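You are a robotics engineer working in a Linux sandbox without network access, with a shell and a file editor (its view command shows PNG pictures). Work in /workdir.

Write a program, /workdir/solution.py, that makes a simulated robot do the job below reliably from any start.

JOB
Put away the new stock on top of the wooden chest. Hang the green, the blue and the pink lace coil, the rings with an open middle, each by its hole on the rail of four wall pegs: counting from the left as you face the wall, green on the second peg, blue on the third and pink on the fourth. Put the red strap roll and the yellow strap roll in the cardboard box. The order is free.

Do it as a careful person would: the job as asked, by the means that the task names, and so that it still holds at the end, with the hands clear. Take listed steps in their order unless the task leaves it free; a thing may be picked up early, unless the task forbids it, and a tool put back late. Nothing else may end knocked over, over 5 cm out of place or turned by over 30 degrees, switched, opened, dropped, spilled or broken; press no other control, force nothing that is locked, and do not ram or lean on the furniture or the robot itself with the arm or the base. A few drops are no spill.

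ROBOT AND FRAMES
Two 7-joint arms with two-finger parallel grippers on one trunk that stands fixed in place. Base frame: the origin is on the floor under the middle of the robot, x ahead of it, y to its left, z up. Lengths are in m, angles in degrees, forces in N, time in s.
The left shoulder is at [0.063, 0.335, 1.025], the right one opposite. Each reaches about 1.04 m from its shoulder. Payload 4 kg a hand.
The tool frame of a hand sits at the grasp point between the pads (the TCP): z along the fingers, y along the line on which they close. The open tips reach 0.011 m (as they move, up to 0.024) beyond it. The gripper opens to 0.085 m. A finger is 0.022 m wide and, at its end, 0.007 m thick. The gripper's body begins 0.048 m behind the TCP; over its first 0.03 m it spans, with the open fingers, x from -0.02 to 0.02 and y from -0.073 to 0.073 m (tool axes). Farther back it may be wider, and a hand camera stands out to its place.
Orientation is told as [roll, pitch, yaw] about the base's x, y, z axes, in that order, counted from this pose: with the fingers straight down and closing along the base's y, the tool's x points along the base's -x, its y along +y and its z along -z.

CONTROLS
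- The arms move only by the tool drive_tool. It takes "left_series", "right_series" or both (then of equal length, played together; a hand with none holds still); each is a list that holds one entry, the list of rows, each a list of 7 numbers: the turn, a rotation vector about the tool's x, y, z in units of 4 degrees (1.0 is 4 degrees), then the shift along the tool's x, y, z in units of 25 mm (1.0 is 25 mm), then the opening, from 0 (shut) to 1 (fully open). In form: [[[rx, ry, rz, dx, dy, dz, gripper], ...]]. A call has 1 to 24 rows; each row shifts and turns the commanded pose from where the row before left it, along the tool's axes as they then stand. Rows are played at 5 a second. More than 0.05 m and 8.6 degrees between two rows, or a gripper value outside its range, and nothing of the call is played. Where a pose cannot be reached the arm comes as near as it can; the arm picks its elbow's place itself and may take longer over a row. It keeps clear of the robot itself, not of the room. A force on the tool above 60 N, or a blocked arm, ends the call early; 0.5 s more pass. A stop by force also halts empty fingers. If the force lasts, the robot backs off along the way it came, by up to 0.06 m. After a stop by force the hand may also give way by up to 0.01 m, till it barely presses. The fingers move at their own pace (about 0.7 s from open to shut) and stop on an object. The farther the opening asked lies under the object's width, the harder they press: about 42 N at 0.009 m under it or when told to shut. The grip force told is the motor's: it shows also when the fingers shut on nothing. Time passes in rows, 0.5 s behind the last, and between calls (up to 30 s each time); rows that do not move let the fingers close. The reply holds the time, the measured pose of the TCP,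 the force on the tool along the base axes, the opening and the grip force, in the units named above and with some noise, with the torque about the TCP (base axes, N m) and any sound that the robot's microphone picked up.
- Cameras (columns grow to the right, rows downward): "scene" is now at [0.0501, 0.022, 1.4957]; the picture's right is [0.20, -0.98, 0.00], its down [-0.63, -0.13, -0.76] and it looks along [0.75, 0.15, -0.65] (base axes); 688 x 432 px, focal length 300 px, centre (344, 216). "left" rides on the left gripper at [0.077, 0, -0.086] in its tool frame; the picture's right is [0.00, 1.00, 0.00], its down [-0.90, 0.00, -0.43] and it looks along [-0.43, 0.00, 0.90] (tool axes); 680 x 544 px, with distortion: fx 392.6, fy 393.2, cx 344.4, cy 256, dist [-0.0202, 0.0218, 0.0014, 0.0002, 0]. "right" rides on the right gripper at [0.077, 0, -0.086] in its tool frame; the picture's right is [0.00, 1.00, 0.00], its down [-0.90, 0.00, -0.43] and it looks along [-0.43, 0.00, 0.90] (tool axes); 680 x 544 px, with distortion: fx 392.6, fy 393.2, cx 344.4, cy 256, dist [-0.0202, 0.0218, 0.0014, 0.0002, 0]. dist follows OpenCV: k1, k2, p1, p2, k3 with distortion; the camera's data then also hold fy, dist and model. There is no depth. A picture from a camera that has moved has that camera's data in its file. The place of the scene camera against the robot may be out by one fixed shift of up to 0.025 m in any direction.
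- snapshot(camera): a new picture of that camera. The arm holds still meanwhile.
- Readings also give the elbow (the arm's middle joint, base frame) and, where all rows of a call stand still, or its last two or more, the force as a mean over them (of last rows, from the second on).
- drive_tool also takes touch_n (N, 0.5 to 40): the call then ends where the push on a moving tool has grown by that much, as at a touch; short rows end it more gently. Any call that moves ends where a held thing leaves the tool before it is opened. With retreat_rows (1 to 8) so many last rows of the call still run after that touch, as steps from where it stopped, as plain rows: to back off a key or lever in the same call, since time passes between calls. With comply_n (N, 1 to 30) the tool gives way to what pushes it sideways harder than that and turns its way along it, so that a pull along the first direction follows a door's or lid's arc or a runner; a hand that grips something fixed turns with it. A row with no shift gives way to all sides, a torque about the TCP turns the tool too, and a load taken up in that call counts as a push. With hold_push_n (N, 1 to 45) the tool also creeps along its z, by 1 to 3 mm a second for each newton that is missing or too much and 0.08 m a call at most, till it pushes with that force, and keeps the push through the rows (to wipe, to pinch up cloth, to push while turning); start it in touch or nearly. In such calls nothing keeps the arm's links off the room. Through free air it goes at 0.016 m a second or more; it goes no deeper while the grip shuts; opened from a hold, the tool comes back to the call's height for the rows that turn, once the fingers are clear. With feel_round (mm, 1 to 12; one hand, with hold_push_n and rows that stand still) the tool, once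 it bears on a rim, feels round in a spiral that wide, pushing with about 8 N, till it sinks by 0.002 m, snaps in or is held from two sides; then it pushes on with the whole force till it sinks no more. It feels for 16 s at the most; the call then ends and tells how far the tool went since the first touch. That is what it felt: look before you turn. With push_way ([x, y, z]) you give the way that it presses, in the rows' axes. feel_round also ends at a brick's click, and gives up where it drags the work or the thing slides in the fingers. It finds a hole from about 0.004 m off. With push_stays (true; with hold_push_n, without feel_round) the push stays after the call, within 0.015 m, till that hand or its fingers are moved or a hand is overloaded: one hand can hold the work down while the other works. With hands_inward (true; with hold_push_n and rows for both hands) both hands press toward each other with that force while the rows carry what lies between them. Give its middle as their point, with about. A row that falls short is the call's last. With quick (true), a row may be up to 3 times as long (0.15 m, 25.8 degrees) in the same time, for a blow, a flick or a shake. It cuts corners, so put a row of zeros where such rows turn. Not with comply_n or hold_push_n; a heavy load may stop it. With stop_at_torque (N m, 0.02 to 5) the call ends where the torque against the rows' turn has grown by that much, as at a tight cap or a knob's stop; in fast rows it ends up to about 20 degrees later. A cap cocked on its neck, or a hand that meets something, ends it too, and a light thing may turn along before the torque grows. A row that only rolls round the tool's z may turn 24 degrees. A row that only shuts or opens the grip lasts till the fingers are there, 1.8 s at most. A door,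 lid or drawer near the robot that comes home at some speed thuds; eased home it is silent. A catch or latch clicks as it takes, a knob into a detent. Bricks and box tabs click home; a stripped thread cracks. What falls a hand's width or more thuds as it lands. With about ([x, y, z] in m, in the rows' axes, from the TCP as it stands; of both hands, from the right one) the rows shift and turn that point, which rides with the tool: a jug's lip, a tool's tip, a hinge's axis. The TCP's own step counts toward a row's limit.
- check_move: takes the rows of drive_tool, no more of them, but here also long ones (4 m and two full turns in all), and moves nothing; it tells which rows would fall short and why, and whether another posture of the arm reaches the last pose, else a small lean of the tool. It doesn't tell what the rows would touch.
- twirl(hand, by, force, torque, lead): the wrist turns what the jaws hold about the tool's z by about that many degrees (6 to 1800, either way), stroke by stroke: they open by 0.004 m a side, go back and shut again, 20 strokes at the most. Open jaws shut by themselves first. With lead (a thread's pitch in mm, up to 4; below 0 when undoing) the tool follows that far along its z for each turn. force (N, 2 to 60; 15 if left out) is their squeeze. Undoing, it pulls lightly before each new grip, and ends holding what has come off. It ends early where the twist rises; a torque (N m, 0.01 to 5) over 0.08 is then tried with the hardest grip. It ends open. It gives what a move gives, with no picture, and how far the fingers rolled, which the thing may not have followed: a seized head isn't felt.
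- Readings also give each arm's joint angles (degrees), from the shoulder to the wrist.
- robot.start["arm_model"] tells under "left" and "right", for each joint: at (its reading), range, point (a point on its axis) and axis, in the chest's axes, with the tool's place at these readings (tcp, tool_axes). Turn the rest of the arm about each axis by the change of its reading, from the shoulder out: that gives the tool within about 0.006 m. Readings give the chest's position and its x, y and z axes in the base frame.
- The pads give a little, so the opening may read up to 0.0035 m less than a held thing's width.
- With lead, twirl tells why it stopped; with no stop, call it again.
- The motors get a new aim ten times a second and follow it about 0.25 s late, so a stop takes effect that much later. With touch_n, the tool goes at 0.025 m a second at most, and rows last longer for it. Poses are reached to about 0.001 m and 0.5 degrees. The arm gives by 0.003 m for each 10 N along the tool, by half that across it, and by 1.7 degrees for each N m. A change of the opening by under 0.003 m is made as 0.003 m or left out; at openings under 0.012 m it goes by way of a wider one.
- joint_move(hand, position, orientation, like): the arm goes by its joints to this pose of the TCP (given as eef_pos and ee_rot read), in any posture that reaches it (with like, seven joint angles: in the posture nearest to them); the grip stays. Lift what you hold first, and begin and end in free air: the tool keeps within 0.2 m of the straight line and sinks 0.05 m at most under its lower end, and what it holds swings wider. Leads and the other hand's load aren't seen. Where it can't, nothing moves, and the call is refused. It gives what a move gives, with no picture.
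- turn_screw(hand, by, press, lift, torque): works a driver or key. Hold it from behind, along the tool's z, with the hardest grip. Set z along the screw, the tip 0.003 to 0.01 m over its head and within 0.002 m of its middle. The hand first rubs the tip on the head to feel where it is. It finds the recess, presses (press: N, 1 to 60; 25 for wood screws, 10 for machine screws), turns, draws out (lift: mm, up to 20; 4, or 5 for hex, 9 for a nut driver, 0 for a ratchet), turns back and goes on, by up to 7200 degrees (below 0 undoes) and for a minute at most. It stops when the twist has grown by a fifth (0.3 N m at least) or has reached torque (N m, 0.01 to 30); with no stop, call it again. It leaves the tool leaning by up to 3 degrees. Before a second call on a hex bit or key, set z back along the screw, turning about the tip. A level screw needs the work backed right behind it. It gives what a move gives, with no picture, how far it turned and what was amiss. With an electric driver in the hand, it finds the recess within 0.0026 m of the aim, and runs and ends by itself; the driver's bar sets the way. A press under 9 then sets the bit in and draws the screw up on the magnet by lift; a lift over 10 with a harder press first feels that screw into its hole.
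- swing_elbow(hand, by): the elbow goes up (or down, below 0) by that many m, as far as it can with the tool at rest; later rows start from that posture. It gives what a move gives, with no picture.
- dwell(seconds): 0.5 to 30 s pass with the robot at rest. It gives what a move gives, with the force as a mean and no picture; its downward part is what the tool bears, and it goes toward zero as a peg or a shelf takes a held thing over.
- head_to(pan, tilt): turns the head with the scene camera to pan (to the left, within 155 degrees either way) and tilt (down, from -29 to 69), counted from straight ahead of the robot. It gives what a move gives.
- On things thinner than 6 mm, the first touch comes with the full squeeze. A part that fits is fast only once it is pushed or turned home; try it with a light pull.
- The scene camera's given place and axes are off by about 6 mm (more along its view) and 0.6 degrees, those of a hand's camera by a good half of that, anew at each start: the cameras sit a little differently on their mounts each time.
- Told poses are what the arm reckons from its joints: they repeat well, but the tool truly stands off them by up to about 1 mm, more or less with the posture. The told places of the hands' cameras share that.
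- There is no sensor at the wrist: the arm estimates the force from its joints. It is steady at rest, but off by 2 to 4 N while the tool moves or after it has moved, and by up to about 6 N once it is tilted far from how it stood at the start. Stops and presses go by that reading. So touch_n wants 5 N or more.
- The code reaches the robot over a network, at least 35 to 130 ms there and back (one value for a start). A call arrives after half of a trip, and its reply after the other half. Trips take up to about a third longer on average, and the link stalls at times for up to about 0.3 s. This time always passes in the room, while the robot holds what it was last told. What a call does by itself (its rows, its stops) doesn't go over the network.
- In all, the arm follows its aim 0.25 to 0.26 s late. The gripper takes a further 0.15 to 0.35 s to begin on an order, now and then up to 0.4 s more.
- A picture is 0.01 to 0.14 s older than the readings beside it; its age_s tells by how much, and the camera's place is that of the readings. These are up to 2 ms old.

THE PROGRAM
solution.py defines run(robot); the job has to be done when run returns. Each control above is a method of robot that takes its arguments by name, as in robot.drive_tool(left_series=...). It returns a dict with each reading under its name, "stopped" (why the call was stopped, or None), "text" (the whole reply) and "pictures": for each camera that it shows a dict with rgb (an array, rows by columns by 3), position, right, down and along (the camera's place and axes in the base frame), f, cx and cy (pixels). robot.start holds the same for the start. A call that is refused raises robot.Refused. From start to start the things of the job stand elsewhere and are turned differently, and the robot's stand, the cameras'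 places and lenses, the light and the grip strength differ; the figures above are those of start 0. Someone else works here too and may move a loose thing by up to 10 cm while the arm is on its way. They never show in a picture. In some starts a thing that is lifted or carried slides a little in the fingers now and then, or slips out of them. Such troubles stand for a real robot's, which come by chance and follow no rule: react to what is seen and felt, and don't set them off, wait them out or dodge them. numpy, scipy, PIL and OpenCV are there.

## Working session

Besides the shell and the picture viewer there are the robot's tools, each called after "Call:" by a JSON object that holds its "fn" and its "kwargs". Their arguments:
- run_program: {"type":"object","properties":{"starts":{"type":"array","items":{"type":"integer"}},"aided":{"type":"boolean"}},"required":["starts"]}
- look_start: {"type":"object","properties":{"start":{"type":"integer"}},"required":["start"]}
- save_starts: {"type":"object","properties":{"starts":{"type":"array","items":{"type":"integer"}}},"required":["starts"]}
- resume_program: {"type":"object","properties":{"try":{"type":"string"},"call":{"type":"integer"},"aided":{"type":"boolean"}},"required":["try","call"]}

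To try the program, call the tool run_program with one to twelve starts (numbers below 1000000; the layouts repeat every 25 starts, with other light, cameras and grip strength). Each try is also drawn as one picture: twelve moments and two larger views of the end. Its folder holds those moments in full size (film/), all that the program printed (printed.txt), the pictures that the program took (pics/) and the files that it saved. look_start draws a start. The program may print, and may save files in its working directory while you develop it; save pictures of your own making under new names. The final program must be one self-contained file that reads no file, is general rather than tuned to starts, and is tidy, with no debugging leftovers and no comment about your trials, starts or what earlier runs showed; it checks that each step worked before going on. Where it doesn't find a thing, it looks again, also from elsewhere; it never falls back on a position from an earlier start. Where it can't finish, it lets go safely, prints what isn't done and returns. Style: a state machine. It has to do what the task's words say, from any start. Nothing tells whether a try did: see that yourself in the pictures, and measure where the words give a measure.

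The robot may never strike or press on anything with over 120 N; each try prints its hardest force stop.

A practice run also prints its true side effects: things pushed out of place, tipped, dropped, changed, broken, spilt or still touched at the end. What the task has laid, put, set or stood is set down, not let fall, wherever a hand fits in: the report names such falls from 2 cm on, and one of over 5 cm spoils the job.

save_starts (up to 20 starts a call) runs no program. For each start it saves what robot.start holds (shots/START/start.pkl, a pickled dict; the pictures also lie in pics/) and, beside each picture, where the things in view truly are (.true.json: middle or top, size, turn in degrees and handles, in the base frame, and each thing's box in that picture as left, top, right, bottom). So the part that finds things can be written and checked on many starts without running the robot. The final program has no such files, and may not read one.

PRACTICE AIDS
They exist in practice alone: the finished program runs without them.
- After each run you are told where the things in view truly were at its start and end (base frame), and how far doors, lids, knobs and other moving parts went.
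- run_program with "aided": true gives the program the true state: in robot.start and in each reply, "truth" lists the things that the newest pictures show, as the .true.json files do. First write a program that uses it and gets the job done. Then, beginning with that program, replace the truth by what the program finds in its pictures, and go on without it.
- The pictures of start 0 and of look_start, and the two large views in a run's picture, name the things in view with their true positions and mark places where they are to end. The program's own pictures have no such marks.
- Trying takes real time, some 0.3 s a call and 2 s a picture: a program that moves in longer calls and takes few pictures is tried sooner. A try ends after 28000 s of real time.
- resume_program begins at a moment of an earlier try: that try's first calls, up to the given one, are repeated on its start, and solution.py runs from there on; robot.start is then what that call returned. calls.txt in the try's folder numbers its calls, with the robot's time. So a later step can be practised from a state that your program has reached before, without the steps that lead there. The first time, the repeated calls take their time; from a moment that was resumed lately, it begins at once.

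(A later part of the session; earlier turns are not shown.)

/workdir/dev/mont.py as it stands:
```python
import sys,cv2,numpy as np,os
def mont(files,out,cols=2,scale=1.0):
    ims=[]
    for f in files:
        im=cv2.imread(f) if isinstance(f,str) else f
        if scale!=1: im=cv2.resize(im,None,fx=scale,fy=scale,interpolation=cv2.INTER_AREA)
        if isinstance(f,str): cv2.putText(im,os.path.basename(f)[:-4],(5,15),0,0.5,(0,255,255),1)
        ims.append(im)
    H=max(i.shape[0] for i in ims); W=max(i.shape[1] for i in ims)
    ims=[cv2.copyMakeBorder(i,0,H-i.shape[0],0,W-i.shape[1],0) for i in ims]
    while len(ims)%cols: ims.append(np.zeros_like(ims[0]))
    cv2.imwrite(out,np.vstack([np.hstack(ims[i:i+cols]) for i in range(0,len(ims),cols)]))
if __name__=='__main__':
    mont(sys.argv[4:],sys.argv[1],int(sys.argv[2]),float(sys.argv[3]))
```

```bash
cd /workdir; ls runs | tail -30; ls runs/042_start240; cat runs/042_start240/printed.txt
```

```text
040_start218
040_start219
040_start220
040_start221
040_start222
040_start223
041_start224
041_start225
041_start226
041_start227
041_start228
041_start229
041_start230
041_start231
041_start232
041_start233
041_start234
041_start235
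042_start236
042_start237
042_start238
042_start239
042_start240
042_start241
042_start242
042_start243
042_start244
042_start245
042_start246
042_start247
calls.txt
film
film.png
pics
printed.txt
solution.py
GRASP: the left arm fell short
```

```bash
cd /workdir; cat dev/p3_job.py
```

```text
# ------------------------------------------------------------------- the job


class State(Enum):
    FIND_CHEST = auto()
    FIND_PEGS = auto()
    FEEL_TOP = auto()
    SURVEY = auto()
    CHOOSE = auto()
    SEARCH = auto()
    AIM = auto()
    DRAG = auto()
    GRASP = auto()
    HANG = auto()
    BOX = auto()
    RELAY = auto()
    RECOVER = auto()
    FINISH = auto()


class Job:
    """The state machine: each state is the method of its name, and returns the next state."""

    def __init__(self, robot):
        self.link = Link(robot)
        self.arms = [Arm(self.link, side) for side in SIDES]
        self.arm = self.arms[0]  # the one at work
        self.shift = {}  # by camera: the error in its told place
        self.wood = {}  # by camera: the wood's tint
        self.room = self.planner = None
        self.stage = State.FIND_CHEST  # where to go on after a setback
        self.tries = Counter()  # by thing and by stage
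        self.seen = set()  # the things that have been seen since the last one was handled
        self.boxed = set()  # the rolls that have been seen in the box and are to stay as they lie
        self.lookouts = []  # the places from which to look for the others
        self.target = self.plan = None  # the thing in work, and its grasp

    def run(self):
        state, setbacks = self.stage, 0
        while state:
            try:
                state = getattr(self, state.name.lower())()
            except Setback as setback:
                print(f"{state.name}: {setback}")
                setbacks += 1
                if state in (State.AIM, State.DRAG, State.GRASP):
                    self.planner.misses[self.target].append(self.plan.axes)
                state = State.RECOVER if setbacks < MAX_SETBACKS else State.FINISH

    def attempt(self, options):
        """Count a try at the present stage, and take the next of these options for it."""
        self.tries[self.stage] += 1
        return options[(self.tries[self.stage] - 1) % len(options)]

    def is_put_away(self, name):
        """Whether a thing needs no more work; a roll that fell into the box is laid down anew."""
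        return self.room.is_done(name) and (name in PEG_OF or name in self.boxed)

    # ---- moving and looking

    def travel(self, arm, position, axes):
        if arm is not self.arm:
            self.park(self.arm)
            self.arm = arm
        if arm.is_at(position, axes, within=0.03, degrees=12):
            arm.slide(position, axes)
        elif self.planner:
            for posture in self.planner.route(arm, position, axes):
                arm.swing(posture)
        else:
            arm.swing(joints_for(arm.side, position, axes))

    def park(self, arm):
        if not arm.is_at(*arm.park_pose, within=0.02):
            try:
                self.travel(arm, *arm.park_pose)
            except Setback:
                if np.linalg.norm(arm.pose[0] - arm.park_pose[0]) > 0.1:
                    raise
        if arm.is_twisted or not arm.is_at(*arm.park_pose, within=0.02):
            arm.move_joints(joints_for(arm.side, *arm.park_pose))

    def view(self, camera):
        picture = self.link.picture(camera)
        if camera not in self.wood:
            self.wood[camera] = wood_tint(picture["rgb"])
            self.shift[camera] = finger_shift(picture) if camera in SIDES else np.zeros(3)
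        arms = np.concatenate([arm.balls() for arm in self.arms])
        return View(picture, self.shift[camera], self.wood[camera], arms)

    def view_from(self, arm, lens, heading, tilt):
        axes = hand_axes(heading, tilt)
        self.travel(arm, lens - axes @ CAMERA_IN_TOOL, axes)
        return self.view(arm.side)

    def between_fingers(self, thing, view, shifts, turns, frame):
        """How a thing that is expected at about this pose really lies, in the tool frame."""
        blobs = view.blobs(thing.name)
        poses = [pose for blob in blobs if (pose := thing.fitted(blob, shifts, turns, frame))]
        if not poses:
            raise Setback(f"the {thing.name} one is not between the fingers as it should be")
        return min(poses, key=lambda pose: pose.misfit).in_tool(*self.arm.pose)

    def check_hold(self, view):
        """Measure the held thing anew; returns whether it sits as it did before."""
        arm, before = self.arm, self.arm.held
        play = (0.008, 0.002, 0.002), (3, 8, 20), arm.pose[1]
        arm.held = self.between_fingers(arm.load, view, *play)
        return np.linalg.norm(arm.held.centre - before.centre) < 0.004

    # ---- measuring the room

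    def find_chest(self):
        """Find the top's height from the things on it, with both hands' cameras, then the wall."""
        ahead, aside, height, tilt = self.attempt(OVERVIEWS)
        views = [
            self.view_from(arm, np.array([ahead, aside * arm.sign, height]), -15 * arm.sign, tilt)
            for arm in self.arms
        ]
        top = top_height(views)
        self.park(self.arm)
        self.link.call("head_to", pan=0, tilt=35)
        head = self.view("scene")
        room = Room(head.rail_middle(top), top)
        for view in views:
            room.observe(view)
        lens = head.true_origin(room.things.values())
        self.shift["scene"] += (lens - head.origin) @ head.axes
        head.origin = lens
        room.rail = head.rail_middle(top)
        self.room, self.planner = room, Planner(room, self.arms)
        self.stage = State.FIND_PEGS
        return self.stage

    def find_pegs(self):
        """Triangulate the pegs' tips from views down on the rail."""
        room, (back, up) = self.room, self.attempt(PEG_VIEWS)
        sights = []
        for arm, aside in itertools.product(self.arms, (0.17, 0.05)):
            lens = room.rail + [-back, aside * arm.sign, up]
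            view = self.view_from(arm, lens, -12 * arm.sign, 68)
            sights += [(view.origin, ray) for ray in view.peg_rays(room.origin)]
        tip_plane = room.point([-PEG_REACH, 0, 0]), room.axes[:, 0]
        sights.sort(key=lambda sight: -on_plane(*sight, *tip_plane)[1])
        across = [on_plane(*sight, *tip_plane)[1] for sight in sights]
        groups = np.split(np.array(sights), np.flatnonzero(np.diff(across) < -0.04) + 1)
        tips = [crossing(group[:, 0], group[:, 1], 0.004) for group in groups if len(group) > 2]
        tips = np.array([tip for tip in tips if tip is not None])
        if len(tips) != PEG_COUNT or np.ptp(np.diff(tips, axis=0), axis=0).max() > 0.012:
            raise Setback("the pegs are not clearly seen")
        room.set_pegs(tips)
        self.stage = State.FEEL_TOP
        return self.stage

    def feel_top(self):
        """Touch a free spot of the top with shut fingers, for its exact height."""
        room, arm = self.room, self.attempt(self.arms[::-1])
        if self.tries[self.stage] > 2 * len(self.arms):  # the height as it was seen has to do
            self.stage = State.SURVEY
            return self.stage
        plan = self.planner.probe(arm, *self.planner.free_spots())
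        if not plan:
            raise Setback(f"the {arm.side} arm reaches no free spot")
        self.travel(arm, *plan.hover)
        room.observe(self.view(arm.side))
        if not self.planner.probe(arm, plan.position[None] - tip_reach(0) * UP, 0):
            raise Setback("the spot is no longer free")
        arm.grip(0)
        self.touch_down(plan.position)
        room.set_top(arm.pose[0][2] - tip_reach(0))
        arm.slide(*plan.hover)
        arm.open()
        self.stage = State.SURVEY
        return self.stage

    # ---- finding the next thing

    def survey(self):
        """With the arms out of the way, see from the head what lies where."""
        for arm in self.arms:
            self.park(arm)
        self.seen = self.room.observe(self.view("scene"))
        self.seen |= set(filter(self.room.is_done, self.boxed))  # the box may hide them
        self.lookouts = list(itertools.product(SEARCH_VIEWS, self.arms))
        return State.CHOOSE

    def choose(self):
        """Pick a thing that is seen and not put away, or else look for those that are not seen."""
        open_work = [name for name in STOCK if self.tries[name] < MAX_TRIES]
        for name in sorted(open_work, key=lambda name: self.tries[name] // 3):
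            needed = {name} if name in PEG_OF else {name, "box"}
            if needed <= self.seen and not self.is_put_away(name):
                self.tries[name] += 1
                self.target = name
                return State.AIM
        if self.lookouts and not {"box", *open_work} <= self.seen:
            return State.SEARCH
        return State.FINISH

    def search(self):
        """Look from a hand for what the head doesn't see."""
        room, ((back, aside, height, tilt), arm) = self.room, self.lookouts.pop(0)
        lens = room.point([-back, aside * arm.sign, height])
        self.seen |= room.observe(self.view_from(arm, lens, room.heading - 12 * arm.sign, tilt))
        return State.CHOOSE

    # ---- taking a thing

    def aim(self):
        """Hover over the target until a second picture bears out the plan made from one."""
        name, room = self.target, self.room
        for look in range(8):
            planned = room.things[name]
            plan = self.planner.grasp(planned)
            if not plan and room.is_done(name):
                self.boxed.add(name)  # no hand fits round it where it fell
                return State.CHOOSE
            self.plan = plan = plan or self.planner.drag(planned)
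            if not plan:
                print(f"No way to take the {name} one as it seems to lie")
                planned.doubt = np.inf
                self.seen.discard(name)
                return State.CHOOSE
            self.travel(plan.arm, *plan.hover)
            if name not in room.observe(self.view(plan.arm.side)):
                raise Setback(f"the {name} one is not under the hand")
            if self.is_put_away(name):
                return State.CHOOSE
            if look and room.things[name].offset(planned) < 0.0025:
                return State.GRASP if plan.pull is None else State.DRAG
        raise Setback(f"the {name} one doesn't lie still")

    def drag(self):
        """Slide the target to where it can be grasped: a roll by its top, a coil by its hole."""
        arm, plan = self.arm, self.plan
        arm.grip(0)
        self.touch_down(plan.position)
        if self.target in ROLLS:
            down = (-UP @ plan.axes).tolist()
            arm.slide(arm.pose[0] + plan.pull, step=0.005, hold_push_n=GENTLE, push_way=down)
            arm.ease(0.02)
        else:
            arm.ease(0.002)
            arm.slide(arm.pose[0] + plan.pull, step=0.005, touch_n=GUARD)
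        arm.slide(arm.pose[0] + HOVER * UP)
        arm.open()
        return State.SURVEY

    def grasp(self):
        """Go down round the target, close on it and lift it."""
        arm, plan, name = self.arm, self.plan, self.target
        if arm.slide(plan.position, plan.axes, step=0.005, touch_n=GUARD):
            raise Setback("the fingers met something on the way down")
        expected = self.room.things[name]
        sway = 0 if self.room.is_flat(expected) else 8
        play = (0.008, 0.008, 0.002), (sway, sway, 20), np.eye(3)
        thing = self.between_fingers(expected, self.view(arm.side), *play)
        if np.linalg.norm(thing.in_base(*arm.pose).centre - expected.centre) > 0.007:
            raise Setback(f"the {name} one has moved")
        arm.grip(0)
        if abs(arm.gap - 2 * thing.half[1]) > 0.008:
            raise Setback(f"the fingers closed to {arm.gap:.3f} m on the {name} one")
        thing.centre[1] = 0  # the pads have centred it
        arm.held = thing
        del self.room.things[name]
        self.boxed.discard(name)
        arm.slide(*plan.hover)
        if not plan.direct:
            return State.RELAY
        return State.HANG if name in PEG_OF else State.BOX

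    # ---- putting it away

    def hang(self):
        """Thread the held coil on its peg, lower it till the peg bears it, and let go."""
        arm = self.arm
        back = -STAND_OFF * self.room.peg_axes[:, 2]
        for _ in range(4):
            plan = self.planner.hanging(arm, arm.held)
            if not plan:
                return State.RELAY
            if arm.is_at(plan.position + back, plan.axes, within=0.003, degrees=10):
                break
            self.travel(arm, plan.position + back, plan.axes)
            self.check_hold(self.view(arm.side))
        else:
            raise Setback("the coil doesn't sit still in the hand")
        if arm.slide(arm.pose[0] - back, step=0.005, touch_n=GENTLE):
            raise Setback("the coil met the peg's tip")
        self.check_hold(self.view(arm.side))
        if not self.room.is_threaded(arm.load):
            raise Setback("the peg is not through the coil")
        if not arm.creep(arm.pose[0] - (HOLE_RADIUS - PEG_RADIUS + OVERSHOOT) * UP):
            raise Setback("the peg does not bear the coil")
        self.release()
        arm.slide(arm.pose[0] + back)
        return State.SURVEY

    def box(self):
        """Carry the held roll over the box, wherever that stands by then, and set it down."""
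        arm, room, name = self.arm, self.room, self.target
        for _ in range(5):
            planned = dict(room.things)
            plan = self.planner.boxing(arm, arm.held)
            if not plan:
                return State.RELAY
            self.travel(arm, *plan.hover)
            view = self.view(arm.side)
            steady = self.check_hold(view)
            seen = room.observe(view, arm.load)
            if "box" not in seen and "box" not in room.observe(self.view("scene"), arm.load):
                raise Setback("the box is not under the hand")
            shifts = [room.things[n].offset(planned[n]) for n in {"box", *ROLLS} & planned.keys()]
            if steady and max(shifts) < 0.005:
                break
        else:
            raise Setback("the box doesn't stand still")
        self.set_down(plan)
        if name not in room.observe(self.view(arm.side)) or not room.is_done(name):
            raise Setback(f"the {name} roll is not seen in the box")
        self.boxed.add(name)
        return State.SURVEY

    def relay(self):
        """Set the held thing down on a free spot, to be taken anew."""
        arm = self.arm
        for _ in range(3):
            plan = self.planner.relay(arm, arm.held)
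            if not plan:
                raise Setback("there is no free spot")
            if arm.is_at(*plan.hover):
                break
            self.travel(arm, *plan.hover)
            self.room.observe(self.view(arm.side), arm.load)
        self.planner.relays[arm.held.name] += 1
        self.set_down(plan)
        return State.SURVEY

    def touch_down(self, position, above=0.01, below=0.01):
        """Go down, at last slowly, to a touch that is expected this near to a position."""
        arm = self.arm
        early = arm.slide(position + 0.008 * UP, step=0.005, touch_n=GUARD)
        if not (early or arm.creep(position - OVERSHOOT * UP)):
            raise Setback("nothing was felt under the hand")
        if not -below < arm.pose[0][2] - position[2] < above:
            raise Setback("something was felt under the hand, but at another height")

    def set_down(self, plan):
        self.touch_down(plan.position, above=0.016, below=OVERSHOOT)
        self.release()
        self.arm.slide(*plan.hover)

    def release(self):
        arm = self.arm
        arm.open()
        self.room.things[arm.held.name] = replace(arm.load, doubt=0.004)
        arm.held = None

    # ---- when a step fails

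    def back_off(self):
        """Move the hand clear: up from the top, or back from the pegs."""
        arm, room = self.arm, self.room
        position, axes = arm.pose
        ahead, _, height = room.local(position)
        if height < HOVER:
            arm.slide(position + (HOVER + 0.02 - height) * UP)
        elif axes[2, 2] > -0.5 and ahead > -PEG_REACH - 0.05:
            arm.slide(position - (ahead + PEG_REACH + 0.06) * room.peg_axes[:, 2])

    def recover(self):
        """Get to a safe state, with empty and open hands, and take up the work again."""
        arm = self.arm
        if self.room and self.target in self.room.things:
            self.room.things[self.target].doubt = np.inf
        if not arm.still_holds() and arm.gap > 0.005:  # let go of whatever is caught
            arm.grip(max(arm.opening, min(arm.gap + 0.012, MAX_GAP)))
        if self.room:
            self.back_off()
        if arm.is_twisted:
            self.park(arm)
        if arm.held:
            return State.RELAY
        arm.open()
        return self.stage if self.tries[self.stage] < MAX_TRIES else State.FINISH

    def finish(self):
        """Set down what is still held, take the hands clear and tell what is not done."""
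        arm, room = self.arm, self.room
        with suppress(Setback):
            if arm.still_holds():
                self.back_off()
                self.relay()
        with suppress(Setback):
            if arm.still_holds():  # no free spot was reached: straight down, by feel
                self.touch_down(np.append(arm.pose[0][:2], room.top + 0.02), 0.06, OVERSHOOT)
                self.release()
                self.back_off()
        with suppress(Setback):
            self.park(arm)
        for name in STOCK:
            if not (name in self.seen and room.is_done(name)):
                print(f"Not done: the {name} {'lace coil' if name in PEG_OF else 'strap roll'}")


def run(robot):
    Job(robot).run()
```

View /workdir/runs/042_start240/film.png

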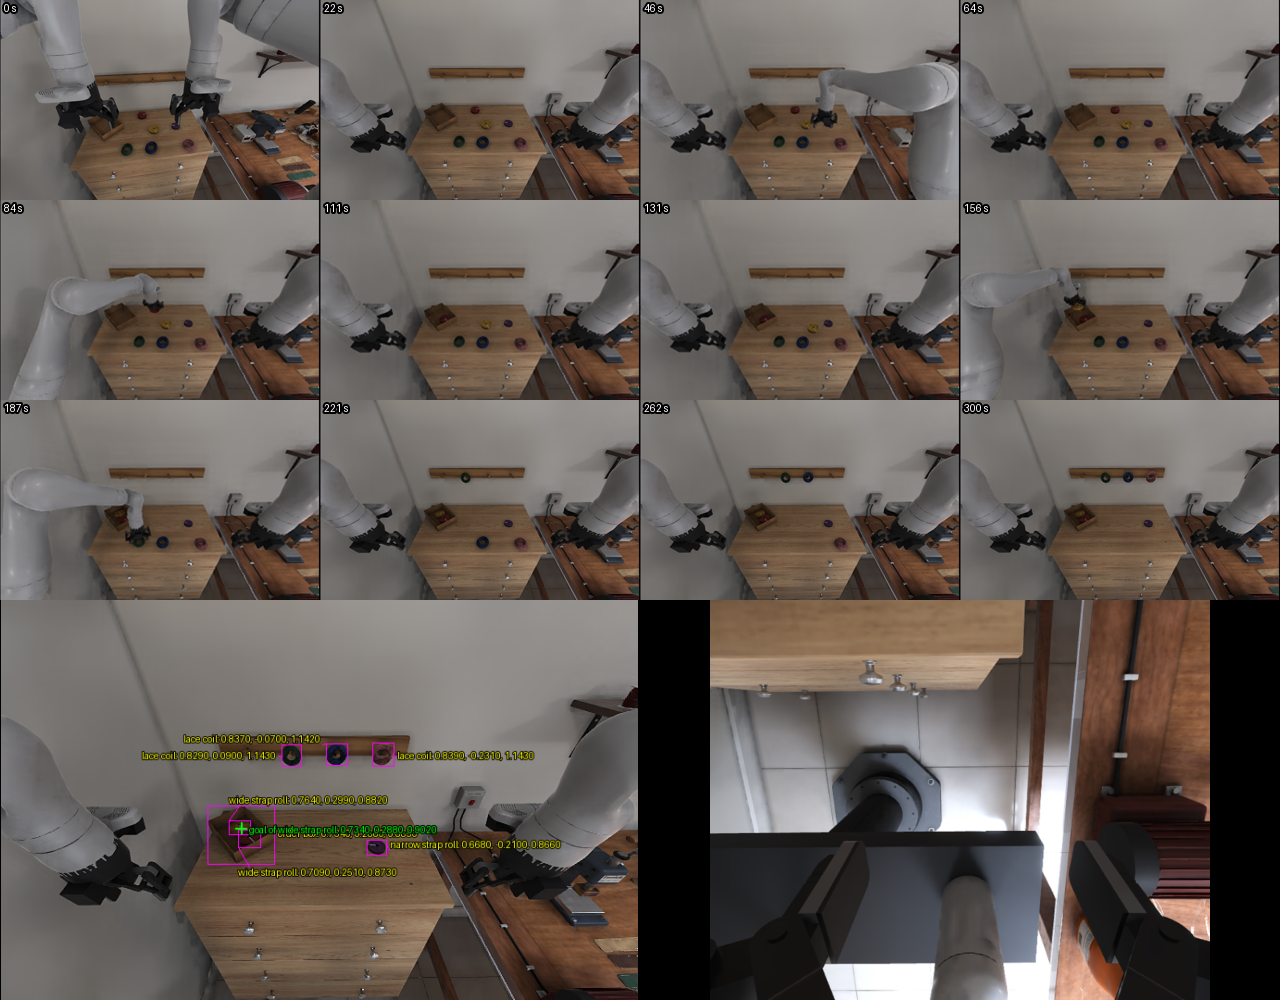

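```bash
cd /workdir; cat runs/042_start240/calls.txt | cut -c1-200 | tail -80; ls runs/042_start240/pics | grep png
```

```text
64 131.0 s snapshot
65 137.8 s drive_tool
66 137.8 s snapshot
67 139.9 s drive_tool
68 139.9 s snapshot
69 144.5 s drive_tool
70 144.6 s snapshot
71 146.5 s drive_tool
72 147.8 s drive_tool
73 151.1 s drive_tool
74 152.3 s drive_tool
75 152.3 s snapshot
76 154.1 s drive_tool
77 154.2 s snapshot
78 156.2 s drive_tool
79 156.3 s snapshot
80 161.0 s drive_tool
81 163.6 s drive_tool
82 165.6 s drive_tool
83 167.1 s drive_tool
84 168.5 s drive_tool
85 168.5 s snapshot
86 174.4 s drive_tool
87 174.5 s snapshot
88 180.4 s drive_tool
89 180.4 s snapshot
90 182.8 s drive_tool
91 182.8 s snapshot
92 187.4 s drive_tool
93 187.4 s snapshot
94 190.1 s drive_tool
95 191.5 s drive_tool
96 196.2 s drive_tool
97 199.8 s joint_move
98 199.9 s snapshot
99 205.2 s drive_tool
100 205.2 s snapshot
101 209.6 s drive_tool
102 212.3 s drive_tool
103 213.9 s drive_tool
104 216.2 s drive_tool
105 220.5 s drive_tool
106 220.5 s snapshot
107 225.5 s drive_tool
108 225.5 s snapshot
109 226.9 s drive_tool
110 227.0 s snapshot
111 231.4 s drive_tool
112 231.5 s snapshot
113 233.4 s drive_tool
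114 235.5 s drive_tool
115 239.7 s drive_tool
116 243.2 s joint_move
117 243.2 s snapshot
118 247.7 s drive_tool
119 247.7 s snapshot
120 251.8 s drive_tool
121 254.2 s drive_tool
122 255.8 s drive_tool
123 257.5 s drive_tool
124 262.0 s drive_tool
125 262.1 s snapshot
126 266.0 s drive_tool
127 266.0 s snapshot
128 267.8 s drive_tool
129 267.9 s snapshot
130 272.2 s drive_tool
131 272.2 s snapshot
132 274.4 s drive_tool
133 275.9 s drive_tool
134 280.5 s drive_tool
135 280.6 s snapshot
136 285.3 s drive_tool
137 285.4 s snapshot
138 289.4 s drive_tool
139 292.0 s drive_tool
140 293.5 s drive_tool
141 295.1 s drive_tool
142 299.7 s drive_tool
143 299.8 s snapshot
000_left.png
000_right.png
000_scene.png
004_left.png
009_right.png
013_scene.png
016_left.png
018_left.png
022_right.png
025_right.png
029_right.png
040_scene.png
044_left.png
046_left.png
049_left.png
060_left.png
068_left.png
071_scene.png
074_left.png
076_left.png
084_scene.png
086_left.png
089_left.png
091_left.png
097_left.png
099_left.png
102_left.png
109_left.png
112_scene.png
114_left.png
116_left.png
119_left.png
125_left.png
127_left.png
134_scene.png
136_right.png
138_right.png
140_right.png
146_right.png
149_right.png
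156_scene.png
158_right.png
160_right.png
162_right.png
167_right.png
169_right.png
176_scene.png
```

```bash
cd /workdir; P=runs/042_start240/pics; python3 dev/mont.py /tmp/m.png 3 0.75 $P/068_left.png $P/091_left.png $P/097_left.png $P/099_left.png $P/102_left.png $P/109_left.png; sed -n 55,86p runs/042_start240/calls.txt
```

```text
55 116.6 s drive_tool
56 116.7 s snapshot
57 118.8 s drive_tool
58 118.9 s snapshot
59 123.3 s drive_tool
60 124.4 s drive_tool
61 125.9 s drive_tool
62 127.1 s drive_tool
63 130.9 s drive_tool
64 131.0 s snapshot
65 137.8 s drive_tool
66 137.8 s snapshot
67 139.9 s drive_tool
68 139.9 s snapshot
69 144.5 s drive_tool
70 144.6 s snapshot
71 146.5 s drive_tool
72 147.8 s drive_tool
73 151.1 s drive_tool
74 152.3 s drive_tool
75 152.3 s snapshot
76 154.1 s drive_tool
77 154.2 s snapshot
78 156.2 s drive_tool
79 156.3 s snapshot
80 161.0 s drive_tool
81 163.6 s drive_tool
82 165.6 s drive_tool
83 167.1 s drive_tool
84 168.5 s drive_tool
85 168.5 s snapshot
86 174.4 s drive_tool
```

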